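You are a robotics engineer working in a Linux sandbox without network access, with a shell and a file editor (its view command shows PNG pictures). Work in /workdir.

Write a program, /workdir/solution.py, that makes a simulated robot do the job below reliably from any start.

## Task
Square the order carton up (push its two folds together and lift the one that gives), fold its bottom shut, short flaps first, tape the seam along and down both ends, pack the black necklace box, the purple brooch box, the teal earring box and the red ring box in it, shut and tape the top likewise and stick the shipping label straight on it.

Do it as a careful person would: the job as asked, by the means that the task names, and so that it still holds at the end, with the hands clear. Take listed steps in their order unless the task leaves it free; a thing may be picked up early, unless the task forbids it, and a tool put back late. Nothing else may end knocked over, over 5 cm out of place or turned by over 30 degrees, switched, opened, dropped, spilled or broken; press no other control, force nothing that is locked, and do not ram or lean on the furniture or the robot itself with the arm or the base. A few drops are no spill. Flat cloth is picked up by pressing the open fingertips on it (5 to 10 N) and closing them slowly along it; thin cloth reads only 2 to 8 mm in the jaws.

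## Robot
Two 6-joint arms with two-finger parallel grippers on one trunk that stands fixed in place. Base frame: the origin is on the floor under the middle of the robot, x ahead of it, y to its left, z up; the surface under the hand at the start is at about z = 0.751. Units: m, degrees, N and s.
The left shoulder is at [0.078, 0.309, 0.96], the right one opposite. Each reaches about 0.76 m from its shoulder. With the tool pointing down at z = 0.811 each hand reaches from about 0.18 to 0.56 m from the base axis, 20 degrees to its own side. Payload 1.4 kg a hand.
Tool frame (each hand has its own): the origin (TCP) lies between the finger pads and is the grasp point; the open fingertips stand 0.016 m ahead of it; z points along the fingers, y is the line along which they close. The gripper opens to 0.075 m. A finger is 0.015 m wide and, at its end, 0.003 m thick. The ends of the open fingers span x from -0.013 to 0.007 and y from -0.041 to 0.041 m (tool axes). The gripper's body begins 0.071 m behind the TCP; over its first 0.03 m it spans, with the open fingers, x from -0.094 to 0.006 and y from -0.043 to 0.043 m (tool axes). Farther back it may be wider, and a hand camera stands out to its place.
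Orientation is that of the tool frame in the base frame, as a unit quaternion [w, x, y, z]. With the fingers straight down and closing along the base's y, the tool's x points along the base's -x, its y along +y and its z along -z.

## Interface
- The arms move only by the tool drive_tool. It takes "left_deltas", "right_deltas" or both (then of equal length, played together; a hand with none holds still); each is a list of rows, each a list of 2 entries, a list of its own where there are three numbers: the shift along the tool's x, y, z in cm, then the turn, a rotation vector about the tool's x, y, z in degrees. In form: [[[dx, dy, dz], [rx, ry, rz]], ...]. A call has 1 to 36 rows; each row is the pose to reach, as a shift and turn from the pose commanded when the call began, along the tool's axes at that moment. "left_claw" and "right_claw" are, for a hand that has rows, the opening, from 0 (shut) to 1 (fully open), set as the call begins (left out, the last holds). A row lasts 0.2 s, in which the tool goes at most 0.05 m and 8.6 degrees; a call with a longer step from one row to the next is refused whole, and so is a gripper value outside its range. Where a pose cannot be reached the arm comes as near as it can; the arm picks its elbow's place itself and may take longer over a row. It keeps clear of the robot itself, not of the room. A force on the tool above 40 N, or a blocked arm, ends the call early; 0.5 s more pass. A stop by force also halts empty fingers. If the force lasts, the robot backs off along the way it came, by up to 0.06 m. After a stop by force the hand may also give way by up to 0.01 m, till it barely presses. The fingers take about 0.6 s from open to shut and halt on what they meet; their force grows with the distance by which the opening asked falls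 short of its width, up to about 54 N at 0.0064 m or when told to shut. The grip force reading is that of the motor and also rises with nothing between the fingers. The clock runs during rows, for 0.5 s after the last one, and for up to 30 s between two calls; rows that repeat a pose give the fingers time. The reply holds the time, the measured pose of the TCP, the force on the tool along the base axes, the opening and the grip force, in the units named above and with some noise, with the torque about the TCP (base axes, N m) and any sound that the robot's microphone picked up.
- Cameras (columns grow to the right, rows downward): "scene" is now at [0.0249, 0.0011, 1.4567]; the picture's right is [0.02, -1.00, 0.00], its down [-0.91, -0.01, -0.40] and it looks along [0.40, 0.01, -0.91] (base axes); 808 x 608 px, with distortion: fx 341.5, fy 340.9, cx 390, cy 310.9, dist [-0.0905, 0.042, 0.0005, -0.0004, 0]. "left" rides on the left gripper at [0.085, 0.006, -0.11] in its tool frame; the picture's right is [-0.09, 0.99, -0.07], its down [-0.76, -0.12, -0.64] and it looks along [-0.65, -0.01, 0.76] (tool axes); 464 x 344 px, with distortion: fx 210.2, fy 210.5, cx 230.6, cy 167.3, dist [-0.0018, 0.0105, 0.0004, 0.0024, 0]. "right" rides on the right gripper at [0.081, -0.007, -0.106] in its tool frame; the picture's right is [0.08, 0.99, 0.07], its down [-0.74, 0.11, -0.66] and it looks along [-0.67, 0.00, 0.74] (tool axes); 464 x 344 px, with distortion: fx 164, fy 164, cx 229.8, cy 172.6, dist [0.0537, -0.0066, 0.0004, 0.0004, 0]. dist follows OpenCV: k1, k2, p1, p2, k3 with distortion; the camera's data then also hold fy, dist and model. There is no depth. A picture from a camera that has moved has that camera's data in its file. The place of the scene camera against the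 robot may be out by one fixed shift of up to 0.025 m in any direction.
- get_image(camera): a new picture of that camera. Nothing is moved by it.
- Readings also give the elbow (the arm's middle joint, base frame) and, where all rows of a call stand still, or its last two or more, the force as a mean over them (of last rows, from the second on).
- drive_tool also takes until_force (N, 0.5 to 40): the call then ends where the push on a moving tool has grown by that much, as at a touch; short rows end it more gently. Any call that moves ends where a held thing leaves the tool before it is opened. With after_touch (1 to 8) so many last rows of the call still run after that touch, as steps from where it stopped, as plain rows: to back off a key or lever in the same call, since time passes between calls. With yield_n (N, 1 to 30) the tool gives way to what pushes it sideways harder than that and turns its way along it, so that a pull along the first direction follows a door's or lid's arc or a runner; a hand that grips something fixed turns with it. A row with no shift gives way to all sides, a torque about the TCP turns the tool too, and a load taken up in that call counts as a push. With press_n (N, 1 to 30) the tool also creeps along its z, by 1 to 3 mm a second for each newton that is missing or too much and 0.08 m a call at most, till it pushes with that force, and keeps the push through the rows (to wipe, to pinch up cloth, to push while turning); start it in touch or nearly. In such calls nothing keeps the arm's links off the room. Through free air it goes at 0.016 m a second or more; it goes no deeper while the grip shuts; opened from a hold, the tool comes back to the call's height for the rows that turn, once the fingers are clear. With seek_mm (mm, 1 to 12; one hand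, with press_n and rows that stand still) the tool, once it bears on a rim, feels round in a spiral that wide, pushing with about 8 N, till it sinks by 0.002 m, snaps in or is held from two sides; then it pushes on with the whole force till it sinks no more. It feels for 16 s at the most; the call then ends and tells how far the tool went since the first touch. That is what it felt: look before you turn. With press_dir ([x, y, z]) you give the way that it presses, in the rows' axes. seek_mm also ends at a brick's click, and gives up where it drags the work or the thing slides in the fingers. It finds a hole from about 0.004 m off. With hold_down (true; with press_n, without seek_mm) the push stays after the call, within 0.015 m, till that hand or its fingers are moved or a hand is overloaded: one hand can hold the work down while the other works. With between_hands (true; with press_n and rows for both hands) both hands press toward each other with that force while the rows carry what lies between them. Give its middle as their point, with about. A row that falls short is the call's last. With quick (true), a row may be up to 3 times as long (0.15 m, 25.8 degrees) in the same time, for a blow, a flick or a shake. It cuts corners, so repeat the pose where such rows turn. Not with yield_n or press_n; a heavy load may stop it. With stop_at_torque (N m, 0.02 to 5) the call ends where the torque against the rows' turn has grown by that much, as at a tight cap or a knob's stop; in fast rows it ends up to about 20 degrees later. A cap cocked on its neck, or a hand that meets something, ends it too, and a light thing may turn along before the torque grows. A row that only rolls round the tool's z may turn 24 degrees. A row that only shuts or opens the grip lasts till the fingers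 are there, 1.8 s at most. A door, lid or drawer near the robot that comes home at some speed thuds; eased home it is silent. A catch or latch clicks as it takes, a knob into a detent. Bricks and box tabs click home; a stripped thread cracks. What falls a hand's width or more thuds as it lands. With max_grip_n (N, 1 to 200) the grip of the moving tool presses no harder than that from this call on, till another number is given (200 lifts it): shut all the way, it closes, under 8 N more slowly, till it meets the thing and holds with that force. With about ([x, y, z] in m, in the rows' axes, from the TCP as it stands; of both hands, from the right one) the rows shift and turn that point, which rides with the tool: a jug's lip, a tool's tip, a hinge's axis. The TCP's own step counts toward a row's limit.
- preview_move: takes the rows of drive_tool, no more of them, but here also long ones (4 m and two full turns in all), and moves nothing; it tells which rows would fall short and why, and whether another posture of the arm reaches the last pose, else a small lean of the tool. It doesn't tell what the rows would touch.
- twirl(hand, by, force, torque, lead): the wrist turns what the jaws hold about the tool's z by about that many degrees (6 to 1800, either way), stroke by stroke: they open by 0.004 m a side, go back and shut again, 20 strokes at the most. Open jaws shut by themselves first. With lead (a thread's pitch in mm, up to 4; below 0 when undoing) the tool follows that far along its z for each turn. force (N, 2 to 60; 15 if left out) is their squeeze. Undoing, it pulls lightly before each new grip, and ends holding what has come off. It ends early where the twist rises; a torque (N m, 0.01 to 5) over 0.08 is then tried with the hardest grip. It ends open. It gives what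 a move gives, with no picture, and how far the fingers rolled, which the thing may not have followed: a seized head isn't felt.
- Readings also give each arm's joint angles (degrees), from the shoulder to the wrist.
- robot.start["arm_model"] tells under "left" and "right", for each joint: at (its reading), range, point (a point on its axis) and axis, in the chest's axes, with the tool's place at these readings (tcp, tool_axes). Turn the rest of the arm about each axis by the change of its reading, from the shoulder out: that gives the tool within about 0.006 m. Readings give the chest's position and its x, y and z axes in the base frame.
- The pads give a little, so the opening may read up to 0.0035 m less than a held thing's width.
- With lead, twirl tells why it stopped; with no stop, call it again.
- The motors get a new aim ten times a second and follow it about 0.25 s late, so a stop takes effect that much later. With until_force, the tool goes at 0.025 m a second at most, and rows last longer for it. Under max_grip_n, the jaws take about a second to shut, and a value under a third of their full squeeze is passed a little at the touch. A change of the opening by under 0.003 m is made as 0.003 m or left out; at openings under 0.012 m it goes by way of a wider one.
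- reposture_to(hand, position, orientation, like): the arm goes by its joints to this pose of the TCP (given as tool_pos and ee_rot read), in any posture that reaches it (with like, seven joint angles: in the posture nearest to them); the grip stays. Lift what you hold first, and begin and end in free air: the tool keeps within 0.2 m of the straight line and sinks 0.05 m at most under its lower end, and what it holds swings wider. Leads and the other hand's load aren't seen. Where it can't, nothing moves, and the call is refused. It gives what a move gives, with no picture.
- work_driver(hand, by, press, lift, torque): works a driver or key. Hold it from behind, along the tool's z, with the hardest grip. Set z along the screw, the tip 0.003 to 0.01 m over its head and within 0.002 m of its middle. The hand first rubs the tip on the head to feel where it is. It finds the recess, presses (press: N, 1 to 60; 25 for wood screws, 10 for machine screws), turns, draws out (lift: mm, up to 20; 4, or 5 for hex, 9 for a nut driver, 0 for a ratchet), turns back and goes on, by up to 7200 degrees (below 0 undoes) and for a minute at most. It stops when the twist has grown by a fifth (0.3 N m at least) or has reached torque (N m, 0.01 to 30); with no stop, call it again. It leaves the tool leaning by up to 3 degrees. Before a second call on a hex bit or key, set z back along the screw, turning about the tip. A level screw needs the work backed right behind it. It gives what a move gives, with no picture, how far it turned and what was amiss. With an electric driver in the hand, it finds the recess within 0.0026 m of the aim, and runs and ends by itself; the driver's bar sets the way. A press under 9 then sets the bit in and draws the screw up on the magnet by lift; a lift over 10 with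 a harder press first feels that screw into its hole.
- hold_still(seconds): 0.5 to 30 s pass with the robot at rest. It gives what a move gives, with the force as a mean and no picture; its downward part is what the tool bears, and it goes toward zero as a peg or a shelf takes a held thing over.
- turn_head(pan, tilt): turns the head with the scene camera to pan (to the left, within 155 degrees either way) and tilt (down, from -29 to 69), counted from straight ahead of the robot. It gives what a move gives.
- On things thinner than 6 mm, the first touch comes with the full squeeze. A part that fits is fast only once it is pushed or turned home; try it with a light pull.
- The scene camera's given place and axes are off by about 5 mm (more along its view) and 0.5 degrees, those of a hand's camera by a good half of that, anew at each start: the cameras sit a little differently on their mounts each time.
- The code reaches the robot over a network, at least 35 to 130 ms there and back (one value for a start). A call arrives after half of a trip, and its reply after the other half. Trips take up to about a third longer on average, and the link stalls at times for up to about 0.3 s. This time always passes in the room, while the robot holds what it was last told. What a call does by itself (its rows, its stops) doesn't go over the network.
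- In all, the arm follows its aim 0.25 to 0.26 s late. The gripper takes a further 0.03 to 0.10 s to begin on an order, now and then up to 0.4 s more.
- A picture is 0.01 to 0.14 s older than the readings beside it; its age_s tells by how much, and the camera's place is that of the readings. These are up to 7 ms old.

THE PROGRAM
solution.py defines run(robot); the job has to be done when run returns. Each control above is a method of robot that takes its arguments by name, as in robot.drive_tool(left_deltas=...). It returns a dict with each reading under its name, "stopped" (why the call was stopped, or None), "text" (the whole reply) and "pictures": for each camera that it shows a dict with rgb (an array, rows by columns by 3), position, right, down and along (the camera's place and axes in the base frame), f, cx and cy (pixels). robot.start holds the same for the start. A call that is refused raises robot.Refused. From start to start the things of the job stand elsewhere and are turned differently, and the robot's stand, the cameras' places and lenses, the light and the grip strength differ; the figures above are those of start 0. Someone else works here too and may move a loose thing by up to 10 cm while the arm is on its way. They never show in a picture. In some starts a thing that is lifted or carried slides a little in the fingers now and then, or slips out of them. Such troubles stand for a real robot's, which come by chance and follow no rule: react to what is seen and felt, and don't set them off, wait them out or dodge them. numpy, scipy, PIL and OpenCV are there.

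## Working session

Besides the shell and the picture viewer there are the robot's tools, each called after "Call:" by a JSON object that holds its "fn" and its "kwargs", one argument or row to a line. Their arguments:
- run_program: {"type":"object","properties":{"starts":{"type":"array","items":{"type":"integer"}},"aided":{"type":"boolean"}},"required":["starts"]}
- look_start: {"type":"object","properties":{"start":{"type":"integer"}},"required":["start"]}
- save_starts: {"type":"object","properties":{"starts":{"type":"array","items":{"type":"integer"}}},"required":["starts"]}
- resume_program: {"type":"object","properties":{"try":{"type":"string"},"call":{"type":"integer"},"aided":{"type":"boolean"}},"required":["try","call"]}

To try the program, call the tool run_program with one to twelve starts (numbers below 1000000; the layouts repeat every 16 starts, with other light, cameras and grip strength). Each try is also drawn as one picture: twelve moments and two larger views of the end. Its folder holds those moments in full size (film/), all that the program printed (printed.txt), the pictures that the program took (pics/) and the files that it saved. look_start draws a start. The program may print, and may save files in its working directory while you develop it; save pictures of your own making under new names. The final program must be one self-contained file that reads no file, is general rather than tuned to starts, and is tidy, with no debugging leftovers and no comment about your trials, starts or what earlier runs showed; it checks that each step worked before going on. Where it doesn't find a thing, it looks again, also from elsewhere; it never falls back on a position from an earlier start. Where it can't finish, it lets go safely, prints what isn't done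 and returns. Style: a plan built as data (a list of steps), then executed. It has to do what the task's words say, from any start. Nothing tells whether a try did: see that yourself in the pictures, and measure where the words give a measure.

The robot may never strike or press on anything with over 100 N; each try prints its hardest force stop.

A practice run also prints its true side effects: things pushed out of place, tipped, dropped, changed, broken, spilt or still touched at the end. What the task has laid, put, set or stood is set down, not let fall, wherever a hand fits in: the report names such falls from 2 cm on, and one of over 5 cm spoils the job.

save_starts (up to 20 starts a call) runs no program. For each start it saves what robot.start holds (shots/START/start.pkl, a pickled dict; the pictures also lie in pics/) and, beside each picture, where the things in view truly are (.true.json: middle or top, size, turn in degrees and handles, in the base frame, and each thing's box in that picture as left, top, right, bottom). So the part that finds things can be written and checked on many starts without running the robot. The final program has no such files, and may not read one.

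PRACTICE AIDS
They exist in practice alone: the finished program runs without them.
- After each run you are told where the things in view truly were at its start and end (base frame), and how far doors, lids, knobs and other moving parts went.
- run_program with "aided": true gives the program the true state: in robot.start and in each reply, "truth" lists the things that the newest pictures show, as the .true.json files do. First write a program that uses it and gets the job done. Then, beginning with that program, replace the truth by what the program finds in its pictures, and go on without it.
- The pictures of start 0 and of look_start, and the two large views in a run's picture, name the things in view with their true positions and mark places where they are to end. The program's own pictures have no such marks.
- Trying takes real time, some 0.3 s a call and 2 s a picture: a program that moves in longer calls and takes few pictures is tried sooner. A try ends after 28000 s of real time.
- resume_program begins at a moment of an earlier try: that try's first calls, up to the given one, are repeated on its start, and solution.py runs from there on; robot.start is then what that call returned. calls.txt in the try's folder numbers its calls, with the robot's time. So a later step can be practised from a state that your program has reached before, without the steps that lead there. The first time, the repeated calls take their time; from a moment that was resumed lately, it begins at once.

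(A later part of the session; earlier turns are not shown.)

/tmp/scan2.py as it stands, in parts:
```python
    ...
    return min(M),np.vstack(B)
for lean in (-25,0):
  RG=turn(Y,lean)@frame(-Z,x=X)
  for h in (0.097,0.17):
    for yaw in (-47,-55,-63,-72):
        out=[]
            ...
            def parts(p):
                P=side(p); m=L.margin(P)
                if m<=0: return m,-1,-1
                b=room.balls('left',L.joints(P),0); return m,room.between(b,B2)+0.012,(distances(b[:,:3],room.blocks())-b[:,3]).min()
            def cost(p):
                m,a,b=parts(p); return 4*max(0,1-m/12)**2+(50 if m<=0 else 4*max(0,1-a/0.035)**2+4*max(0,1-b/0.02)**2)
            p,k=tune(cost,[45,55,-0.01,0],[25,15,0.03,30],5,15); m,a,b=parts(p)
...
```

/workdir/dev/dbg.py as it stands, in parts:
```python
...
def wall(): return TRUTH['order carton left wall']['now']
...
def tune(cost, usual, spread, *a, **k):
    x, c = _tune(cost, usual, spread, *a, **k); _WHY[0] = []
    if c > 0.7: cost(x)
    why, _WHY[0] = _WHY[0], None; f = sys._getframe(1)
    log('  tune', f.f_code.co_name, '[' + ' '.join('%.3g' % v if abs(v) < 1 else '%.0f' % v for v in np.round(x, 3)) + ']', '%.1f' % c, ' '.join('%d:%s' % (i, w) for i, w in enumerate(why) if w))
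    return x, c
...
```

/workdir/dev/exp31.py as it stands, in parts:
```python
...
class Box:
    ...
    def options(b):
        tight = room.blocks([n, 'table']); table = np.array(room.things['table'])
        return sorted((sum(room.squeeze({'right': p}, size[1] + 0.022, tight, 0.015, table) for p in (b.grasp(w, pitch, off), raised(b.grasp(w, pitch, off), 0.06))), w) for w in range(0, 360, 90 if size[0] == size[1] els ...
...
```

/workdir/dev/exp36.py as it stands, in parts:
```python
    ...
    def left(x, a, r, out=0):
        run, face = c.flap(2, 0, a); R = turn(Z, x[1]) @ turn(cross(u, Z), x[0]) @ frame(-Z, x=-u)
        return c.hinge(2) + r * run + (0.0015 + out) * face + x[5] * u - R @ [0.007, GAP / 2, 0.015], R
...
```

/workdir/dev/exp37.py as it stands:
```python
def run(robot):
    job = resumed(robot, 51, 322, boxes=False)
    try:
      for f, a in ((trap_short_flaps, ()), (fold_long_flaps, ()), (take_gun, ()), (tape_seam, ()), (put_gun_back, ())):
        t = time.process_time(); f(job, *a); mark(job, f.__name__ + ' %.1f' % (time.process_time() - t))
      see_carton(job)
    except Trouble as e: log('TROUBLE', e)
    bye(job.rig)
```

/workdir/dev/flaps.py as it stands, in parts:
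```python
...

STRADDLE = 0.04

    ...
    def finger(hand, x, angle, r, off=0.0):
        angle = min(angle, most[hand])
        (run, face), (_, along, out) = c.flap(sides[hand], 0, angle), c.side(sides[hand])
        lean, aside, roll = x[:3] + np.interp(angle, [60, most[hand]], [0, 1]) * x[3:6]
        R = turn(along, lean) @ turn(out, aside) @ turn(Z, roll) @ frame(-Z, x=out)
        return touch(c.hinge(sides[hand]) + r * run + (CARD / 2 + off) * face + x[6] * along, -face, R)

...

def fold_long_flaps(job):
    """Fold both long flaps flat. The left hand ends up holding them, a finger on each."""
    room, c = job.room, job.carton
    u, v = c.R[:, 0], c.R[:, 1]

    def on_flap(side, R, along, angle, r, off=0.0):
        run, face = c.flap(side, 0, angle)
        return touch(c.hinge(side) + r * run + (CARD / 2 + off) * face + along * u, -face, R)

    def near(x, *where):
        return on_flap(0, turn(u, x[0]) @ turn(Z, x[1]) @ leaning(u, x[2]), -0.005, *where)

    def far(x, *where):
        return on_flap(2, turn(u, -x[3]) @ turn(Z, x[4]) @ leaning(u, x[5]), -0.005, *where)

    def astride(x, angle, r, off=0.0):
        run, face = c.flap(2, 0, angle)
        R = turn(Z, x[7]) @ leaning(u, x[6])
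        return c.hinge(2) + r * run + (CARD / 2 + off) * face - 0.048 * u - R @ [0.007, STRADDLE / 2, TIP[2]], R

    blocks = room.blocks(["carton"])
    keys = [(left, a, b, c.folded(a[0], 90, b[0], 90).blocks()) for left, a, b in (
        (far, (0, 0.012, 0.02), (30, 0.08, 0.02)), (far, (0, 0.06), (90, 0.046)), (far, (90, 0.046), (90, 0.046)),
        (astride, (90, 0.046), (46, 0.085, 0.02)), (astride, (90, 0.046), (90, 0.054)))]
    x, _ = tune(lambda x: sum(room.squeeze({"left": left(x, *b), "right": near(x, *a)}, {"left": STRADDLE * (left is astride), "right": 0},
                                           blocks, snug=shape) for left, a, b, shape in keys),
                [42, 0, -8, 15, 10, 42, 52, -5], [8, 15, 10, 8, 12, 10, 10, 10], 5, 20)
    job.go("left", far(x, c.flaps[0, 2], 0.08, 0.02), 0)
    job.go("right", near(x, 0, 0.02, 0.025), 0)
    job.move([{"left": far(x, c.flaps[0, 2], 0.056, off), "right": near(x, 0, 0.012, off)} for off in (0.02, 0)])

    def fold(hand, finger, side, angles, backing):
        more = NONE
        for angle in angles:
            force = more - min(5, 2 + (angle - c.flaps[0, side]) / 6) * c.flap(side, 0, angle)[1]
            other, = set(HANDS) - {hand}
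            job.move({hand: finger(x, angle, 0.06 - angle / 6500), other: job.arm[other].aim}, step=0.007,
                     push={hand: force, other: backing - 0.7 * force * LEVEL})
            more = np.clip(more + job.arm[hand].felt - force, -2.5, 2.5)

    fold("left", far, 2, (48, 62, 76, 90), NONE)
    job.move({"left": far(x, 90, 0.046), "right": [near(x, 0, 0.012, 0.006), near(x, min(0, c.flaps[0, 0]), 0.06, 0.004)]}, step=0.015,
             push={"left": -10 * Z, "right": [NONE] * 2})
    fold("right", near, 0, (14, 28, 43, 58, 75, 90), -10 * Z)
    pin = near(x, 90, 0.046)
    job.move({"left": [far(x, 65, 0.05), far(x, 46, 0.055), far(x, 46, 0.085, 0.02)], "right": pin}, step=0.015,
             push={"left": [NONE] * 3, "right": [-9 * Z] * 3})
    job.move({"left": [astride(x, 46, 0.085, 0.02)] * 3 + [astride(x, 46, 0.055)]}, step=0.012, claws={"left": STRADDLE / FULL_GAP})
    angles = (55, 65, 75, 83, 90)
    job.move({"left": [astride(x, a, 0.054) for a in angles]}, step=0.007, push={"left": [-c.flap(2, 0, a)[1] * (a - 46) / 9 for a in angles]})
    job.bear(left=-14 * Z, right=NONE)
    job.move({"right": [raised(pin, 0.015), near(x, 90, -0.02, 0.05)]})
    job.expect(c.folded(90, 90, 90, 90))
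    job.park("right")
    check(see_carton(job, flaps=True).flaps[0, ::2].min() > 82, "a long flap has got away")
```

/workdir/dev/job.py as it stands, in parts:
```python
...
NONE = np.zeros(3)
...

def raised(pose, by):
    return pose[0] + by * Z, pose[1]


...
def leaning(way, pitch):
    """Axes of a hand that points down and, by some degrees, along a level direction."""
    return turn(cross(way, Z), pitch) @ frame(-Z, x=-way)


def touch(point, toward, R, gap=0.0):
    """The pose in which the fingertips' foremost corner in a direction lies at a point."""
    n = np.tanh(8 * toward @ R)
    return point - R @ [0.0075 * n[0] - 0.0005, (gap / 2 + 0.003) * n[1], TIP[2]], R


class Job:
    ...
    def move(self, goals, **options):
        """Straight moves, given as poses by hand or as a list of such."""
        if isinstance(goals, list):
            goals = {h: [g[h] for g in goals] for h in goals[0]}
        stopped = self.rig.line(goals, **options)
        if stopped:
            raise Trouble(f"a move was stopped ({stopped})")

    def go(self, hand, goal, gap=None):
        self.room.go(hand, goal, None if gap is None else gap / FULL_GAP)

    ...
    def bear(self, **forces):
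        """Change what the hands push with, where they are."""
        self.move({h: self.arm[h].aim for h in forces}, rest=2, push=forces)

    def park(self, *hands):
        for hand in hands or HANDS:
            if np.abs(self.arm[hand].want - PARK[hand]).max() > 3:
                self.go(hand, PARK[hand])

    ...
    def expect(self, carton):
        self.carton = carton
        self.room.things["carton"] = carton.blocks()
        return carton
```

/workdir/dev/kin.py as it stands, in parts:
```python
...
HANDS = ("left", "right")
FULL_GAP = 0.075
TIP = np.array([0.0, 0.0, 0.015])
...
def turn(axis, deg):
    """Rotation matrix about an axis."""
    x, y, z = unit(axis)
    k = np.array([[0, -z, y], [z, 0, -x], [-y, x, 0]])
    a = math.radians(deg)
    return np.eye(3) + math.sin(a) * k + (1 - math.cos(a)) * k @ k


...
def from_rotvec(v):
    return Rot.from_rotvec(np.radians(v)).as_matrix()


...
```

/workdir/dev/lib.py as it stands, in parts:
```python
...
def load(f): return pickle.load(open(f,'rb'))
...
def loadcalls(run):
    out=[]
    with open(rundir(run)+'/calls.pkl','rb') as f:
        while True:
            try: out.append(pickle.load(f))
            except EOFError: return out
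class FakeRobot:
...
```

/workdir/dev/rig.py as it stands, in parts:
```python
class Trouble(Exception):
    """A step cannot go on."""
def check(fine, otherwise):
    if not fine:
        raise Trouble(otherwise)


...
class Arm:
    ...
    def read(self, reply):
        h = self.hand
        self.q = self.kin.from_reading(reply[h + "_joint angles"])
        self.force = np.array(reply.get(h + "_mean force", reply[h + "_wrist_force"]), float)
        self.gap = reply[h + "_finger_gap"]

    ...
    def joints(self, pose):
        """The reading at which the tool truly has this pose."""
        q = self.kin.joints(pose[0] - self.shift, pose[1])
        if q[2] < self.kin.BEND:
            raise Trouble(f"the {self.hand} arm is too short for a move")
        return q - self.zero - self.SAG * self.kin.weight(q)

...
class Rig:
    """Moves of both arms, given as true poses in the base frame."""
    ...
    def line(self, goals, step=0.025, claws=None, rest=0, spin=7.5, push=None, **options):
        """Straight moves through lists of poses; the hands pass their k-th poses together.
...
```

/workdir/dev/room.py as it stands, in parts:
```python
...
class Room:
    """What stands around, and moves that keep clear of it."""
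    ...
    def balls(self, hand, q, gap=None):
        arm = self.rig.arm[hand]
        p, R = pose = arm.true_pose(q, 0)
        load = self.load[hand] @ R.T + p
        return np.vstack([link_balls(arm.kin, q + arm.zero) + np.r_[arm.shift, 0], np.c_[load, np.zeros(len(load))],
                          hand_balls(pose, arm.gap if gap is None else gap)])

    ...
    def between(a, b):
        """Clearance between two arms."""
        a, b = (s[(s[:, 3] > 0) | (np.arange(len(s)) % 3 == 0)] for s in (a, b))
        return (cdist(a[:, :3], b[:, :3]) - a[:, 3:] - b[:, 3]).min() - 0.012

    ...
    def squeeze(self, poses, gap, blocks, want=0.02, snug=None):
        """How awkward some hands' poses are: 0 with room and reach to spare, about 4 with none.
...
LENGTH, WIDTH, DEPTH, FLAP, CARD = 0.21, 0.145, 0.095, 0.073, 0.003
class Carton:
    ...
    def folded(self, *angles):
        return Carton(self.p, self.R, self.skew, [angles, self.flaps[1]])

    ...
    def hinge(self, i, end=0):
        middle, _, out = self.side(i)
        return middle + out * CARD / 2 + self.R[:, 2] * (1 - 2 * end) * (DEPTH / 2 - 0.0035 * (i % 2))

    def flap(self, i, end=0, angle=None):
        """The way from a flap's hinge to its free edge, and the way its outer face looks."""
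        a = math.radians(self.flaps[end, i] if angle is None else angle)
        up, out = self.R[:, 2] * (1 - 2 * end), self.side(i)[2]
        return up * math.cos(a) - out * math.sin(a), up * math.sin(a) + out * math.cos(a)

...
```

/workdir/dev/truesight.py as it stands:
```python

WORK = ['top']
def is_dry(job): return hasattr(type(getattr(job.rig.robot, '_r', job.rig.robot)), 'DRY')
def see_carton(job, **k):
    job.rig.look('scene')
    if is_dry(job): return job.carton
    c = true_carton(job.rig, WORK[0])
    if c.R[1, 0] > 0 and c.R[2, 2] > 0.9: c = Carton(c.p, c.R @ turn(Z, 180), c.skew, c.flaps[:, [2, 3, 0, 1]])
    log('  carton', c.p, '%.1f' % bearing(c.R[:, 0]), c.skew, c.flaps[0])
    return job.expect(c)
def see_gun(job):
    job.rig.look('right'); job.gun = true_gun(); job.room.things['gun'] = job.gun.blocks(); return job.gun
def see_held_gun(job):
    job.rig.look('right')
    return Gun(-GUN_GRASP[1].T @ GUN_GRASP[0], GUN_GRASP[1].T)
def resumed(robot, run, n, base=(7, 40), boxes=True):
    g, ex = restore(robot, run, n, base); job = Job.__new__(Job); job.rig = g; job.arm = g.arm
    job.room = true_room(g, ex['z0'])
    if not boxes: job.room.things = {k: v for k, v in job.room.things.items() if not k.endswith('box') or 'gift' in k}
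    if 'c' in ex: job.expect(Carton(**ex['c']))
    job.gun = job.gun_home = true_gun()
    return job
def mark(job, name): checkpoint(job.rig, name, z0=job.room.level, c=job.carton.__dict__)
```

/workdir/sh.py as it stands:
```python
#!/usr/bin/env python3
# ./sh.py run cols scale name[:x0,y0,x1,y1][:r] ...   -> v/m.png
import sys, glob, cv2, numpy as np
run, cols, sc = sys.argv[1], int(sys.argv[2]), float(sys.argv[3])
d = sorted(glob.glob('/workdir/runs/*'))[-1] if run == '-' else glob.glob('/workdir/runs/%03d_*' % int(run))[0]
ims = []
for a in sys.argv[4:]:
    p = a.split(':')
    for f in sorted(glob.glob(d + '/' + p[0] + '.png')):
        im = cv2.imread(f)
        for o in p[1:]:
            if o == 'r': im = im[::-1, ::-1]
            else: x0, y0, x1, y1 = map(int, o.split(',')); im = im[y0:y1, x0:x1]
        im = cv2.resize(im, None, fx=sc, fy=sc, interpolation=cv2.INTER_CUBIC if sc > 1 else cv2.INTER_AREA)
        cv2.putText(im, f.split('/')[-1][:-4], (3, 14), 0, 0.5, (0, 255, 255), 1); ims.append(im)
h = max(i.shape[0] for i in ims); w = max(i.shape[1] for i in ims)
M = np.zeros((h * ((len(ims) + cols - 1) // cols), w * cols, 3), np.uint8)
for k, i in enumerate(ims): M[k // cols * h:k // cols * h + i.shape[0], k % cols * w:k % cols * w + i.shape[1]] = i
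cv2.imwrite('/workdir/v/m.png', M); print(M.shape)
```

Call:
{"fn": "resume_program", "kwargs": {
  "try": "051_start3",
  "call": 322,
  "aided": true
}}

```text
start 3: the program ran to its end; ended at 582 s after 37 calls; force stops 0; side effects: order carton right top is still touched; order carton front top is still touched; picture: runs/052_start3/film.png
truly, at the start (base frame, m): order carton middle [0.466, -0.13, 0.746], turned -87.0 degrees; black necklace box middle [0.392, 0.201, 0.759], turned -120.0 degrees; order carton inside top [0.424, -0.132, 0.82], turned -87.0 degrees; purple brooch box middle [0.351, 0.082, 0.761], turned -90.0 degrees; teal earring box middle [0.457, 0.096, 0.76], turned -101.0 degrees; red ring box middle [0.498, 0.204, 0.765], turned -83.0 degrees; shipping label middle [0.595, 0.101, 0.82], turned -95.0 degrees; order carton left bottom flap middle [0.384, -0.101, 0.752], turned to 0.0 degrees (shut 90.0, open 0.0); order carton front bottom flap middle [0.382, -0.133, 0.746], turned to 0.0 degrees (shut 90.0, open 0.0); order carton left wall middle [0.465, -0.097, 0.752], turned to 2.0 degrees (shut 90.0, open 0.0); order carton back bottom flap middle [0.389, -0.278, 0.755], turned to 0.0 degrees (shut 90.0, open 0.0); order carton back wall middle [0.473, -0.274, 0.755], turned to 178.0 degrees (shut 90.0, open 0.0); order carton left top flap middle [0.545, -0.093, 0.752], turned to 0.0 degrees (shut 90.0, open 0.0); order carton front top flap middle [0.55, -0.126, 0.746], turned to 0.0 degrees (shut 90.0, open 0.0); order carton back top flap middle [0.557, -0.271, 0.755], turned to 0.0 degrees (shut 90.0, open 0.0); label feeder middle [0.621, 0.098, 0.782], turned -95.0 degrees
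truly, at the end (base frame, m): order carton middle [0.424, -0.197, 0.794], turned 121.0 degrees; order carton left wall middle [0.542, -0.25, 0.794], turned to 89.7 degrees (shut 90.0, open 0.0); red tape gun middle [0.559, -0.454, 0.774], turned 34.0 degrees
truly, parts that move: order carton left bottom flap turns from 90 (shut) to 0 (open) degrees: 0 at the start, 0 to 90 on the way, 89.9 at the end; order carton front bottom flap turns from 90 (shut) to 0 (open) degrees: 0 at the start, 0 to 0 on the way, 0 at the end; order carton left wall turns from 90 (shut) to 0 (open) degrees: 2 at the start, 2 to 89.7 on the way, 89.7 at the end; order carton back bottom flap turns from 90 (shut) to 0 (open) degrees: 0 at the start, 0 to 90.3 on the way, 90.2 at the end; order carton back wall turns from 90 (shut) to 0 (open) degrees: 178 at the start, 90.3 to 178 on the way, 90.3 at the end; order carton left top flap turns from 90 (shut) to 0 (open) degrees: 0 at the start, -0.5 to 128.4 on the way, 86.8 at the end; order carton front top flap turns from 90 (shut) to 0 (open) degrees: 0 at the start, -1.5 to 23.8 on the way, 6.7 at the end; order carton back top flap turns from 90 (shut) to 0 (open) degrees: 0 at the start, -0.9 to 90.3 on the way, 50.7 at the end
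```

```bash
cd /workdir && ./lg 200 170 | grep -v -E '^#.*g[0-9.]+ *$|^PIC [0-9a-z]* *$' | sed -E 's/ gun\[.*//'
```

```text
/workdir/runs/052_start3/
  tune trap_short_flaps [74 -0.079 0.004 14] 0.1 
#323 t=520 l[469 -94 942] e[-1 1 0] f[2 -3 -1] g34.0  C[0.399,-0.248,0.794] y124 t90
#325 t=522 l[470 -94 898] e[0 0 0] f[1 -1 -1] g2.0  C[0.398,-0.249,0.794] y124 t90 ktf=1
#326 t=525 r[424 -160 937] e[-2 1 0] f[0 0 1] g0.0  C[0.398,-0.248,0.794] y124 t90
#327 t=528 r[426 -160 865] e[1 1 18] f[1 2 -6] g0.0  ltf=77 rtf=76
#328 t=529 r[424 -155 859] e[-1 6 11] f[1 0 -8] g0.0  ltf=86 rtf=80
#329 t=530 l[443 -113 889] e[1 0 1] f[-1 1 -3] g2.0  C[0.398,-0.245,0.794] y125 t90 ktf=33 ltf=98 lw=90 rtf=104
#330 t=532 r[425 -158 936] e[-1 2 -1] f[0 -1 1] g0.0  C[0.399,-0.245,0.794] y125 t90 ltf=85 rtf=85
#331 t=534 r[265 -510 1017] e[0 2 -1] f[0 0 1] g0.0  C[0.398,-0.244,0.794] y125 t90
#332 t=536 l[423 -126 859] e[-1 0 0] f[0 0 -4] g2.0  C[0.395,-0.243,0.794] y124 t90 ktf=71 ltf=88 rtf=88
#333 t=538 l[440 -114 887] e[-1 0 1] f[3 -3 -2] g2.0  C[0.395,-0.244,0.794] y124 t90 ktf=37 ltf=85 rtf=86
#334 t=539 l[441 -113 886] e[-1 1 0] f[1 -1 -1] g25.0  C[0.395,-0.243,0.794] y124 t90 ktf=33 rtf=85
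  carton [ 0.453 -0.201  0.791] -56.0 90.3 [ 0.3 84.6 32.6 85.2]
CHECKPOINT trap_short_flaps 1.4 337
  tune fold_long_flaps [48 9 -9 16 6 48 52 -14] 0.0 
#341 t=556 l[471 -170 882] e[-9 -2 -7] f[-2 0 -2] g0.0 r[373 -243 857] e[0 1 -2] f[1 0 2] g0.0  ktf=61 ltf=88 rtf=88
#342 t=557 l[475 -170 875] e[-1 1 -3] f[-2 0 -3] g0.0 r[373 -243 857] e[0 0 -2] f[0 -1 1] g0.0  ktf=66
#343 t=558 l[481 -169 871] e[10 5 4] f[-2 -1 -4] g0.0 r[374 -244 857] e[1 0 -1] f[0 -1 1] g0.0  ktf=67
#344 t=559 l[482 -173 866] e[12 3 10] f[-2 -1 -6] g0.0 r[374 -243 857] e[1 1 -2] f[-1 -1 2] g0.0  ktf=74 ltf=89 rtf=89
#345 t=560 l[471 -174 856] e[2 1 0] f[-1 0 -10] g0.0 r[369 -245 904] e[0 1 -2] f[-1 -1 1] g0.0  ktf=90 ltf=90 rtf=90
#346 t=561 l[451 -185 856] e[-19 -10 0] f[-1 0 -10] g0.0 r[384 -236 901] e[-1 0 -3] f[3 2 0] g0.0  ftf=13
#347 t=562 l[449 -187 856] e[-21 -12 0] f[0 0 -10] g0.0 r[390 -231 892] e[-5 -2 -5] f[5 4 -2] g0.0  ftf=24
#348 t=564 l[425 -160 801] e[-44 15 -54] f[-1 1 -3] g0.0 r[408 -221 885] e[3 1 -4] f[2 1 -1] g0.0  C[0.409,-0.204,0.794] y122 t90 ftf=12 rtf=121
#349 t=564 l[432 -154 799] e[-38 22 -56] f[0 2 -2] g0.0 r[409 -220 873] e[-4 -2 -7] f[1 1 0] g0.0  C[0.411,-0.201,0.794] y123 t90 rtf=122
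#350 t=566 l[433 -151 798] e[-36 24 -57] f[1 2 -2] g0.0 r[409 -218 854] e[-10 -1 -11] f[1 0 0] g0.0  C[0.414,-0.199,0.794] y123 t90 ftf=10
#351 t=566 l[436 -149 797] e[-34 26 -58] f[0 2 -2] g0.0 r[411 -219 848] e[-10 0 -4] f[2 0 -3] g0.0  C[0.416,-0.197,0.794] y123 t90
#352 t=568 l[474 -172 926] e[0 0 -1] f[0 0 0] g0.0 r[396 -228 820] e[-25 -8 -33] f[0 0 -1] g0.0  C[0.421,-0.193,0.794] y121 t90 ktf=51 ltf=87 rtf=87
#353 t=571 l[428 -148 900] e[-5 -7 7] f[1 0 -1] g40.0  ftf=13
#354 t=573 l[416 -148 864] e[-5 2 9] f[4 -6 -11] g40.3  C[0.422,-0.196,0.794] y121 t90 ftf=11
#355 t=575 l[410 -146 859] e[-10 4 4] f[3 -5 -20] g38.2 r[412 -220 841] e[-9 -1 -11] f[0 0 1] g0.0  C[0.422,-0.195,0.794] y121 t90 ftf=9
#356 t=577 r[366 -256 900] e[0 0 -2] f[-2 -1 2] g0.0  C[0.424,-0.197,0.794] y121 t90 ftf=7 rtf=105
  carton [ 0.484 -0.158  0.791] -59.0 90.3 [  6.8  86.8  50.7 104.6]
TROUBLE a long flap has got away
```

```bash
cd /workdir && python3 - <<'EOF'
s=open('dev/flaps.py').read()
a=s.index('def fold_long_flaps'); 
s=s[:a]+'''def fold_long_flaps(job):
    """Fold both long flaps flat. The left hand ends up holding them, a finger on each.

    While the near flap is pushed over, the left hand has one finger on the far flap and one behind the far wall.
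    """
    room, c = job.room, job.carton
    u, v = c.R[:, 0], c.R[:, 1]

    def spot(side, along, angle, r, off=0.0):
        run, face = c.flap(side, 0, angle)
        return c.hinge(side) + r * run + (CARD / 2 + off) * face + along * u

    def near(x, angle, *where):
        return touch(spot(0, -0.005, angle, *where), -c.flap(0, 0, angle)[1], turn(u, x[0]) @ turn(Z, x[1]) @ leaning(u, x[2]))

    def hook(x, *where):
        R = turn(u, -28) @ leaning(u, x[3])
        return spot(2, -0.005, *where) - R @ [0.007, -HOOK / 2, TIP[2]], R

    def astride(x, *where):
        R = turn(Z, x[5]) @ leaning(u, x[4])
        return spot(2, -0.048, *where) - R @ [0.007, STRADDLE / 2, TIP[2]], R

    def fold(hand, finger, side, angles, reach, backing):
        more, other = NONE, other_hand(hand)
        for angle in angles:
            force = more - min(5, (angle - c.flaps[0, side]) / (3 + 2 * side)) * c.flap(side, 0, angle)[1]
            job.move({hand: finger(x, angle, reach - angle / 6500), other: job.arm[other].aim}, step=0.007,
                     push={hand: force, other: backing - 0.8 * (force @ v) * v})
            more = np.clip(more + job.arm[hand].felt - force, -2.5, 2.5)

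    blocks = room.blocks(["carton"])
    keys = [(left, a, b, c.folded(a[0], 90, b[0], 90).blocks()) for left, a, b in (
        (hook, (0, 0.012, 0.02), (30, 0.05, 0.02)), (hook, (0, 0.06), (90, 0.04)), (hook, (90, 0.046), (90, 0.046)),
        (astride, (90, 0.046), (46, 0.085, 0.02)), (astride, (90, 0.046), (90, 0.054)))]
    x, _ = tune(lambda x: sum(room.squeeze({"left": left(x, *b), "right": near(x, *a)}, {"left": HOOK if left is hook else STRADDLE, "right": 0},
                                           blocks, snug=shape) for left, a, b, shape in keys),
                [42, 0, -8, 50, 52, -5], [8, 15, 10, 10, 10, 10], 5, 20)
    job.go("left", hook(x, c.flaps[0, 2], 0.05, 0.025), HOOK)
    job.go("right", near(x, 0, 0.02, 0.025), 0)
    job.move({"left": hook(x, c.flaps[0, 2], 0.048), "right": near(x, 0, 0.012)})
    fold("left", hook, 2, (50, 70, 90), 0.053, NONE)
    job.move({"left": hook(x, 90, 0.047), "right": [near(x, 0, 0.012, 0.006), near(x, min(0, c.flaps[0, 0]), 0.06, 0.004)]}, step=0.015,
             push={"left": -7 * Z, "right": [NONE] * 2})
    fold("right", near, 0, (14, 28, 43, 58, 75, 90), 0.06, -7 * Z)
    pin = near(x, 90, 0.046)
    job.move({"left": [hook(x, 65, 0.043), hook(x, 46, 0.05), hook(x, 46, 0.07, 0.02)], "right": pin}, step=0.015,
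             push={"left": [NONE] * 3, "right": [-8 * Z] * 3})
    job.move({"left": [astride(x, 46, 0.085, 0.02), astride(x, 46, 0.055)]}, step=0.012, claws={"left": STRADDLE / FULL_GAP})
    angles = (55, 65, 75, 83, 90)
    job.move({"left": [astride(x, a, 0.054) for a in angles]}, step=0.007, push={"left": [-c.flap(2, 0, a)[1] * (a - 46) / 9 for a in angles]})
    job.bear(left=-14 * Z, right=NONE)
    job.move({"right": [raised(pin, 0.015), near(x, 90, -0.02, 0.05)]})
    job.expect(c.folded(90, 90, 90, 90))
    job.park("right")
    check(see_carton(job, flaps=True).flaps[0, ::2].min() > 82, "a long flap has got away")
'''
s=s.replace('STRADDLE = 0.04','STRADDLE, HOOK = 0.04, 0.055')
open('dev/flaps.py','w').write(s)
s=open('dev/job.py').read()
s=s.replace('''        stopped = self.rig.line(goals, **options)
        if stopped:
            raise Trouble(f"a move was stopped ({stopped})")
''','''        push = {h: self.arm[h].push for h in goals}
        stopped = self.rig.line(goals, **options)
        if stopped and "left the tool" in stopped and not any(len(self.room.load[h]) for h in goals):
            push.update(options.get("push", {}))
            goals, push = ({h: v[-1] if isinstance(v, list) else v for h, v in by_hand.items()} for by_hand in (goals, push))
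            stopped = self.rig.line(goals, **{**options, "push": push})
        check(not stopped, f"a move was stopped ({stopped})")
''')
s=s.replace('''def raised(pose, by):''','''def other_hand(hand):
    return HANDS[1 - HANDS.index(hand)]


def raised(pose, by):''')
open('dev/job.py','w').write(s)
EOF
sed -i 's/resumed(robot, 51, 322/resumed(robot, 52, 337/; s/(trap_short_flaps, ()), //' dev/exp37.py
T=100 ./mk.sh dev/job.py dev/flaps.py dev/tape.py dev/truesight.py dev/exp37.py | grep -v roller; python3 -c "
exec(open('/workdir/dev/lib.py').read())
print([c['reply']['stopped'] for c in loadcalls(50) if c['reply']['stopped']])"
```

```text
  tune fold_long_flaps [42 4 -1 55 54 -10] 0.0 
  (check: the tape gun's handle is not between the fingers)
  tune tape_seam [49 63 0.01 -8] 0.0 
dry ok: 71 calls, 104 s
['stopped in row 3 (left hand): the held thing left the tool; the commanded pose is now the measured one']
```

Call:
{"fn": "resume_program", "kwargs": {
  "try": "052_start3",
  "call": 337,
  "aided": true
}}

```text
start 3: the program ran to its end; ended at 619 s after 46 calls; force stops 0; side effects: order carton back top is still touched; order gun is still touched; picture: runs/053_start3/film.png
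truly, at the start (base frame, m): order carton middle [0.466, -0.13, 0.746], turned -87.0 degrees; black necklace box middle [0.392, 0.201, 0.759], turned -120.0 degrees; order carton inside top [0.424, -0.132, 0.82], turned -87.0 degrees; purple brooch box middle [0.351, 0.082, 0.761], turned -90.0 degrees; teal earring box middle [0.457, 0.096, 0.76], turned -101.0 degrees; red ring box middle [0.498, 0.204, 0.765], turned -83.0 degrees; shipping label middle [0.595, 0.101, 0.82], turned -95.0 degrees; order carton left bottom flap middle [0.384, -0.101, 0.752], turned to 0.0 degrees (shut 90.0, open 0.0); order carton front bottom flap middle [0.382, -0.133, 0.746], turned to 0.0 degrees (shut 90.0, open 0.0); order carton left wall middle [0.465, -0.097, 0.752], turned to 2.0 degrees (shut 90.0, open 0.0); order carton back bottom flap middle [0.389, -0.278, 0.755], turned to 0.0 degrees (shut 90.0, open 0.0); order carton back wall middle [0.473, -0.274, 0.755], turned to 178.0 degrees (shut 90.0, open 0.0); order carton left top flap middle [0.545, -0.093, 0.752], turned to 0.0 degrees (shut 90.0, open 0.0); order carton front top flap middle [0.55, -0.126, 0.746], turned to 0.0 degrees (shut 90.0, open 0.0); order carton back top flap middle [0.557, -0.271, 0.755], turned to 0.0 degrees (shut 90.0, open 0.0); label feeder middle [0.621, 0.098, 0.782], turned -95.0 degrees
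truly, at the end (base frame, m): shipping label middle [0.592, 0.126, 0.82], turned -123.0 degrees; red tape gun middle [0.369, -0.067, 0.99], turned -57.0 degrees; label feeder middle [0.621, 0.098, 0.782], turned -95.0 degrees; leaflet middle [0.878, -0.311, 0.939], turned -88.0 degrees; label printer middle [0.89, -0.081, 0.787], turned -90.0 degrees
truly, parts that move: order carton left bottom flap turns from 90 (shut) to 0 (open) degrees: 0 at the start, 0 to 90 on the way, 89.9 at the end; order carton front bottom flap turns from 90 (shut) to 0 (open) degrees: 0 at the start, 0 to 0 on the way, 0 at the end; order carton left wall turns from 90 (shut) to 0 (open) degrees: 2 at the start, 2 to 89.7 on the way, 89.7 at the end; order carton back bottom flap turns from 90 (shut) to 0 (open) degrees: 0 at the start, 0 to 90.3 on the way, 90.2 at the end; order carton back wall turns from 90 (shut) to 0 (open) degrees: 178 at the start, 90.3 to 178 on the way, 90.3 at the end; order carton left top flap turns from 90 (shut) to 0 (open) degrees: 0 at the start, 0 to 98.5 on the way, 90 at the end; order carton front top flap turns from 90 (shut) to 0 (open) degrees: 0 at the start, 0 to 90.3 on the way, 90.3 at the end; order carton back top flap turns from 90 (shut) to 0 (open) degrees: 0 at the start, -0.9 to 90.3 on the way, 90.3 at the end
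```

```bash
cd /workdir && ./lg 200 170 | grep -v -E '^#.*g[0-9.]+ *$|^PIC [0-9a-z]* *$' | sed -E 's/ gun\[.*//'
```

```text
/workdir/runs/053_start3/
  tune fold_long_flaps [42 4 -1 55 54 -10] 0.0 
#338 t=551 l[526 -133 893] e[-2 1 -2] f[0 0 1] g55.0  C[0.395,-0.243,0.794] y124 t90
#340 t=554 l[514 -142 877] e[2 3 -3] f[0 -1 -1] g55.0 r[374 -242 858] e[-1 2 -2] f[-1 -1 1] g0.0  ktf=35 rtf=86
#341 t=555 l[506 -148 868] e[2 2 -1] f[-1 -1 -2] g55.0 r[375 -242 858] e[0 1 -1] f[0 0 1] g0.0  C[0.395,-0.244,0.794] y124 t90 ktf=50 ltf=87 rtf=87
#342 t=556 l[497 -153 853] e[-3 0 -1] f[-1 -2 -5] g55.3 r[375 -242 858] e[-1 1 -2] f[1 0 1] g0.0  ktf=72 ltf=88 rtf=89
#343 t=557 l[497 -152 839] e[-2 1 -1] f[1 -2 -6] g55.3 r[375 -243 858] e[0 1 -2] f[-1 -1 1] g0.0  ktf=90 ltf=90 rtf=90
#345 t=560 l[490 -158 841] e[-3 -1 1] f[-3 -2 -7] g55.5 r[388 -236 905] e[1 0 0] f[3 2 -1] g0.0  ftf=14
#346 t=561 l[490 -158 841] e[-2 -1 1] f[-3 -1 -7] g55.5 r[389 -232 889] e[-9 -2 -9] f[4 3 -2] g0.0  ftf=22
#347 t=562 l[491 -158 840] e[-2 0 1] f[-3 -2 -7] g55.5 r[399 -225 881] e[-8 -1 -8] f[5 3 -2] g0.0  ftf=43
#348 t=563 l[491 -158 840] e[-2 -1 1] f[-3 -1 -7] g55.5 r[410 -218 875] e[-6 1 -5] f[4 2 -2] g0.0  ftf=60
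#349 t=564 l[491 -158 841] e[-2 0 1] f[-2 -1 -7] g55.5 r[420 -215 867] e[-1 2 1] f[3 1 -3] g0.0  ftf=73
#350 t=565 l[492 -157 840] e[-1 1 1] f[-2 -1 -7] g55.5 r[422 -214 857] e[1 4 4] f[1 -1 -2] g0.0  ftf=83
#351 t=567 l[503 -150 902] e[0 2 -1] f[0 0 0] g55.0 r[422 -215 853] e[1 3 -1] f[-2 -2 -6] g0.0  ftf=90 ktf=53
#353 t=572 l[420 -150 856] e[0 1 1] f[0 -1 -6] g40.0  ktf=90
  carton [ 0.453 -0.202  0.791] -56.0 90.3 [90.3 90.  90.3 90. ]
CHECKPOINT fold_long_flaps 1.4 357
#360 t=580 r[533 -488 767] e[0 2 3] f[0 0 0] g59.7 
#361 t=582 r[535 -489 767] e[3 0 3] f[-1 0 0] g22.0 
#362 t=584 r[534 -488 864] e[2 1 0] f[-1 0 1] g22.0 
CHECKPOINT take_gun 0.1 362
  tune tape_seam [51 69 0.008 -23] 0.2 
#364 t=589 r[551 -334 963] e[-2 2 -5] f[0 0 0] g22.0 
#365 t=591 l[417 -151 855] e[-3 -1 0] f[0 0 -21] g40.0 
#366 t=592 r[537 -312 967] e[0 0 -1] f[0 0 1] g22.0 
   roller s -120 c -1 z -56 tilt 85 F [ 0.  -0.   0.9]
#367 t=592 r[537 -311 968] e[0 0 0] f[-1 2 0] g22.0 
   roller s -120 c -0 z -55 tilt 85 F [ 2.5 -0.1  0.3]
#368 t=593 r[537 -311 968] e[0 1 -1] f[-3 3 1] g22.0 heard: rip
   roller s -119 c 1 z -56 tilt 85 F [ 4.7 -0.8  0.8]
   roller s -119 c 0 z -56 tilt 85 F [ 4.8 -0.8  1.3]
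#370 t=597 r[537 -311 1017] e[1 1 0] f[-3 4 2] g22.0 heard: snap, rip, rip
   roller s -119 c 1 z -6 tilt 85 F [ 4.6 -0.6  1.6]
#371 t=598 r[525 -289 1028] e[-11 22 2] f[-1 0 -1] g22.0 heard: rip
   roller s -77 c 3 z 7 tilt 91 F [ 0.6 -0.9 -0.7]
#372 t=599 r[524 -288 1028] e[-10 20 -4] f[-1 -1 -2] g22.0 
   roller s -74 c 1 z 8 tilt 91 F [-0.2 -1.  -2.3]
#373 t=601 r[519 -287 1030] e[-9 12 -6] f[0 -1 -5] g22.0 
   roller s -76 c -3 z 8 tilt 90 F [-0.8 -0.3 -4.9]
#374 t=605 r[465 -206 1034] e[0 -1 -3] f[-1 0 -4] g22.0 heard: rip, rip
   roller s -8 c -1 z 9 tilt 80 F [ 0.6 -0.5 -4. ]
PIC 376r rw=90
#377 t=606 l[420 -150 855] e[0 0 0] f[0 0 -1] g40.0 r[465 -205 1034] e[0 0 -3] f[-1 0 -5] g22.0 
#380 t=614 r[351 -41 1005] e[-1 -2 -4] f[0 0 -4] g22.0 heard: rip, rip, rip
   roller s 93 c -5 z 9 tilt 47 F [ 0.3  0.3 -4.3]
#381 t=615 r[348 -34 1002] e[17 -28 12] f[-24 5 26] g22.0 right hand out of reach, approached as far as the arm can: row 3 (row 3: the arm would meet the other arm; short
TROUBLE a move was stopped (out of reach)
```

```bash
cd /workdir && grep -A1 -E 'heard' runs/029_*/log.txt | cut -c1-150; tail -5 runs/053_*/log.txt | cut -c1-500; ./sh.py 53 2 2 '375s:330,130,640,420' '376r:80,0,390,290:r'; python3 - <<'EOF'
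exec(open('/workdir/dev/lib.py').read())
g=Rig(FakeRobot(3)); room=Room(g,0.743)
for c in loadcalls(53):
    if c['n'] in (380,381):
        for h in HANDS: g.arm[h].__dict__.update({k:v for k,v in c['arms'][h].items() if k!='kin'})
        a,b=(room.balls(h,g.arm[h].q) for h in HANDS); D=cdist(a[:,:3],b[:,:3])-a[:,3:]-b[:,3]; i,j=np.unravel_index(D.argmin(),D.shape); print(c['n'],D.min(),i,len(a),a[i],j,len(b),b[j], g.arm['left'].q, g.arm['right'].q)
        a,b=a[:20],b[:20]; D=cdist(a[:,:3],b[:,:3]); i,j=np.unravel_index(D.argmin(),D.shape); print(D.min(),i,j)
EOF
```

```text
#132 t=170 r[556 -267 1100] e[0 2 5] f[-2 2 0] g22.0 heard: rip C[0.408,-0.224,0.865] y-47 t90 gun[0.567,-0.284,1.067] y-44 t90
   roller s -118 c -3 z 5 F [ 2.7 -0.3 -0.1]
#133 t=172 r[542 -250 1103] e[-11 16 0] f[-1 0 -3] g22.0 heard: rip gun[0.55,-0.263,1.068] y-15 t90
   roller s -79 c -3 z 11 F [ 0.6  0.4 -2.8]
#134 t=173 r[535 -245 1104] e[-10 13 -3] f[0 0 -5] g22.0 heard: rip gun[0.543,-0.258,1.068] y-54 t90
   roller s -73 c -0 z 11 F [ 0.1 -0.  -5.2]
--
#136 t=174 r[520 -229 1105] e[-9 11 -2] f[0 0 -5] g22.0 heard: rip gun[0.529,-0.243,1.069] y-49 t90
   roller s -53 c -0 z 12 F [ 0.4  0.1 -4.8]
#137 t=177 r[487 -193 1105] e[-8 10 -2] f[0 0 -5] g22.0 heard: rip gun[0.496,-0.207,1.069] y-49 t90
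   roller s -5 c -0 z 12 F [ 0.4  0.1 -4.6]
#380 t=614 r[351 -41 1005] e[-1 -2 -4] f[0 0 -4] g22.0 heard: rip, rip, rip gun[0.372,-0.072,0.992] y-57 t89
   roller s 93 c -5 z 9 tilt 47 F [ 0.3  0.3 -4.3]
#381 t=615 r[348 -34 1002] e[17 -28 12] f[-24 5 26] g22.0 right hand out of reach, approached as far as the arm can: row 3 (row 3: the arm would meet the other arm; short by 0.004 m and 1.0 degrees) gun[0.369,-0.067,0.99] y-57 t90
#382 t=616 r[347 -35 1001] e[0 -1 -2] f[0 0 -3] g22.0  
TROUBLE a move was stopped (out of reach)
(580, 1240, 3)
380 0.052882310367680964 6 447 [0.356 0.103 1.093 0.044] 21 447 [0.296 0.03  1.07  0.   ] [-33.9  62.4  60.4   2.9 -55.9   9.8] [ 59.9  -5.  132.8 -11.4 -42.2 -29.8]
0.18998458297371473 4 14
381 0.051522783137000684 6 447 [0.356 0.103 1.093 0.044] 20 447 [0.295 0.032 1.073 0.   ] [-33.9  62.4  60.4   2.9 -55.9   9.8] [ 61.5  -3.5 132.7 -13.  -44.3 -30.8]
0.18563151910862297 4 14
```

View /workdir/v/m.png

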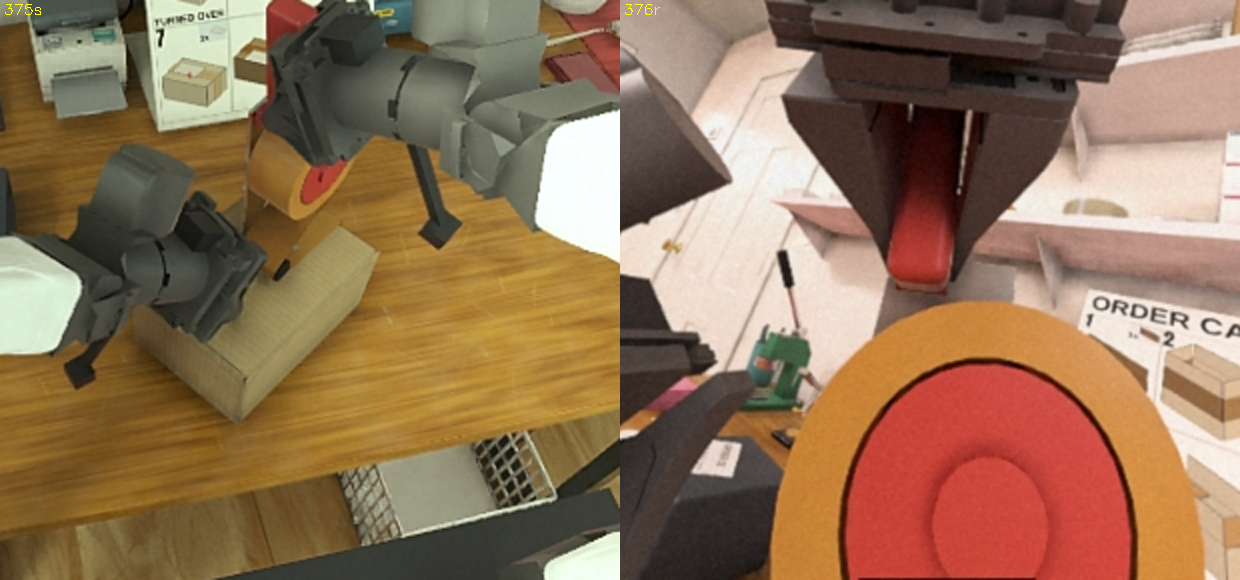

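```bash
cd /workdir && python3 - <<'EOF'
s=open('dev/room.py').read()
s=s.replace('''        """Clearance between two arms."""
        a, b = (s[(s[:, 3] > 0) | (np.arange(len(s)) % 3 == 0)] for s in (a, b))
        return (cdist(a[:, :3], b[:, :3]) - a[:, 3:] - b[:, 3]).min() - 0.012''','''        """Clearance between two arms, beyond what the robot itself insists on."""
        a, b = (s[(s[:, 3] > 0) | (np.arange(len(s)) % 3 == 0)] for s in (a, b))
        ra, rb = (s[:, 3] + 0.022 * (s[:, 3] >= 0.04) for s in (a, b))
        return (cdist(a[:, :3], b[:, :3]) - ra[:, None] - rb).min() - 0.012''')
open('dev/room.py','w').write(s)
s=open('/tmp/scan2.py').read()
s=s.replace('for lean in (-25,0)','for lean in (-25,-35)').replace('(-47,-55,-63,-72)','(-42,-47,-52,-57)').replace('room.between(b,B2)+0.012','room.between(b,B2)+0.0').replace('1-a/0.035','1-a/0.02')
open('/tmp/scan2.py','w').write(s)
EOF
python3 /tmp/scan2.py; python3 - <<'EOF'
exec(open('/workdir/dev/lib.py').read())
g=Rig(FakeRobot(3)); room=Room(g,0.743); C={c['n']:c for c in loadcalls(53)}
p,R=C[380]['arms']['right']['sent']; ql=C[380]['arms']['left']['q']; K=g.arm['right'].kin
for qq in (ql,g.arm['left'].kin.joints(*C[380]['arms']['left']['sent'])):
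  print([round(1000*room.between(room.balls('left',qq,0),room.balls('right',K.joints(p+R@d/100,R@from_rotvec(r)),0.022))) for d,r in C[381]['call']['right_deltas']])
EOF
```

```text
  tune <module> [44 62 -0.038 -25] 0.1 
  tune <module> [27 72 -0.037 1] 0.1 
  tune <module> [38 71 -0.03 -11] 0.2 
  tune <module> [44 62 -0.038 -25] 0.1 
-25 0.097 -42 m 3 c  4 L23  17 ( 44 62) | m23 c  4 L22  17 ( 27 72) | m 5 c 10 L15  16 ( 38 71) | m27 c 10 L27  17 ( 44 62)
  tune <module> [38 67 -0.034 0.681] 0.2 
  tune <module> [46 75 -0.036 -10] 0.1 
  tune <module> [37 75 -0.033 3] 0.1 
  tune <module> [46 76 -0.036 -8] 0.1 
-25 0.097 -47 m10 c  9 L19  16 ( 38 67) | m29 c  9 L31  17 ( 46 75) | m13 c 24 L13  17 ( 37 75) | m33 c 24 L28  17 ( 46 76)
  tune <module> [38 76 -0.033 4] 0.1 
  tune <module> [46 77 -0.036 -9] 0.1 
  tune <module> [47 77 -0.036 -11] 0.1 
  tune <module> [56 68 -0.07 -51] 0.4 
-25 0.097 -52 m16 c 16 L19  18 ( 38 76) | m28 c 16 L24  17 ( 46 77) | m20 c 35 L17  17 ( 47 77) | m34 c 35 L32  14 ( 56 68)
  tune <module> [43 77 -0.054 -11] 0.2 
  tune <module> [47 70 -0.072 -23] 1.3 
  tune <module> [33 80 -0.078 25] 1.0 
  tune <module> [44 71 -0.119 -25] 0.2 
-25 0.097 -57 m22 c 25 L21  16 ( 43 77) | m26 c 25 L24   9 ( 47 70) | m26 c 40 L11  10 ( 33 80) | m31 c 40 L19  15 ( 44 71)
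  tune <module> [46 72 -0.034 4] 0.1 
  tune <module> [36 74 -0.032 3] 0.1 
  tune <module> [45 79 -0.031 8] 0.0 
  tune <module> [41 67 -0.038 -27] 0.1 
-25 0.17 -42 m12 c 44 L29  17 ( 46 72) | m30 c 44 L27  17 ( 36 74) | m13 c 10 L26  18 ( 45 79) | m23 c 10 L24  17 ( 41 67)
  tune <module> [45 79 -0.031 8] 0.0 
  tune <module> [37 75 -0.033 5] 0.1 
  tune <module> [49 76 -0.036 -12] 0.1 
  tune <module> [39 80 -0.052 1] 0.1 
-25 0.17 -47 m17 c 46 L28  18 ( 45 79) | m31 c 46 L22  18 ( 37 75) | m19 c 24 L21  17 ( 49 76) | m27 c 24 L18  17 ( 39 80)
  tune <module> [37 75 -0.033 3] 0.1 
  tune <module> [39 66 -0.085 -16] 0.6 
  tune <module> [46 81 -0.041 -5] 0.1 
  tune <module> [37 76 -0.096 14] 1.9 
-25 0.17 -52 m24 c 49 L14  17 ( 37 75) | m28 c 49 L26  12 ( 39 66) | m24 c 39 L19  17 ( 46 81) | m30 c 39 L14   6 ( 37 76)
  tune <module> [39 79 -0.068 -11] 0.3 
  tune <module> [48 70 -0.142 -57] 0.5 
  tune <module> [50 80 -0.085 -80] 0.3 
  tune <module> [52 86 -0.164 -75] 1.8 
-25 0.17 -57 m30 c 54 L18  14 ( 39 79) | m26 c 54 L21  13 ( 48 70) | m28 c 56 L16  14 ( 50 80) | m31 c 56 L 9   8 ( 52 86)
  tune <module> [44 62 -0.038 -25] 0.1 
  tune <module> [27 72 -0.037 1] 0.1 
  tune <module> [38 71 -0.03 -11] 0.2 
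  tune <module> [44 62 -0.038 -25] 0.1 
-35 0.097 -42 m13 c-15 L23  17 ( 44 62) | m28 c-15 L22  17 ( 27 72) | m14 c 10 L15  16 ( 38 71) | m26 c 10 L27  17 ( 44 62)
  tune <module> [38 67 -0.034 0.681] 0.2 
  tune <module> [46 75 -0.036 -10] 0.1 
  tune <module> [37 75 -0.033 3] 0.1 
  tune <module> [46 76 -0.036 -8] 0.1 
-35 0.097 -47 m20 c -9 L19  16 ( 38 67) | m25 c -9 L31  17 ( 46 75) | m22 c 24 L13  17 ( 37 75) | m29 c 24 L28  17 ( 46 76)
  tune <module> [38 76 -0.033 4] 0.1 
  tune <module> [46 77 -0.036 -9] 0.1 
  tune <module> [47 77 -0.036 -11] 0.1 
  tune <module> [56 74 -0.072 -54] 0.3 
-35 0.097 -52 m26 c -1 L19  18 ( 38 76) | m23 c -1 L24  17 ( 46 77) | m27 c 39 L17  17 ( 47 77) | m28 c 39 L30  15 ( 56 74)
  tune <module> [43 77 -0.054 -11] 0.2 
  tune <module> [45 80 -0.117 -17] 4.1 
  tune <module> [34 83 -0.08 37] 1.0 
  tune <module> [64 76 -0.133 -68] 3.7 
-35 0.097 -57 m24 c  9 L21  16 ( 43 77) | m21 c  9 L13  -0 ( 45 80) | m30 c 49 L10  10 ( 34 83) | m25 c 49 L27   1 ( 64 76)
  tune <module> [46 72 -0.034 4] 0.1 
  tune <module> [36 74 -0.032 3] 0.1 
  tune <module> [41 67 -0.038 -27] 0.1 
-35 0.17 -42 m15 c 50 L29  17 ( 46 72) | m22 c 49 L27  17 ( 36 74) |                      - | m13 c 10 L24  17 ( 41 67)
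  tune <module> [45 79 -0.031 8] 0.0 
  tune <module> [37 75 -0.033 4] 0.1 
  tune <module> [49 76 -0.036 -12] 0.1 
  tune <module> [40 75 -0.042 11] 0.4 
-35 0.17 -47 m19 c 54 L28  18 ( 45 79) | m25 c 54 L22  18 ( 37 75) | m10 c 24 L21  17 ( 49 76) | m18 c 24 L23  14 ( 40 75)
  tune <module> [37 75 -0.033 3] 0.1 
  tune <module> [38 77 -0.074 -2] 0.3 
  tune <module> [46 81 -0.041 -5] 0.1 
  tune <module> [40 70 -0.102 -9] 2.0 
-35 0.17 -52 m23 c 56 L14  17 ( 37 75) | m23 c 56 L16  15 ( 38 77) | m15 c 39 L19  17 ( 46 81) | m21 c 39 L21   6 ( 40 70)
  tune <module> [36 83 -0.065 29] 0.5 
  tune <module> [40 70 -0.161 23] 4.1 
  tune <module> [50 71 -0.115 -54] 0.3 
  tune <module> [49 81 -0.177 -55] 0.8 
-35 0.17 -57 m24 c 59 L14  13 ( 36 83) | m21 c 59 L16  -0 ( 40 70) | m19 c 56 L20  15 ( 50 71) | m24 c 56 L 9  12 ( 49 81)
[7, 6, 6, 5, 6, 6, 5, 3, 1, 0, -1]
[5, 3, 3, 2, 1, 1, 0, 1, 0, -3, -6]
```

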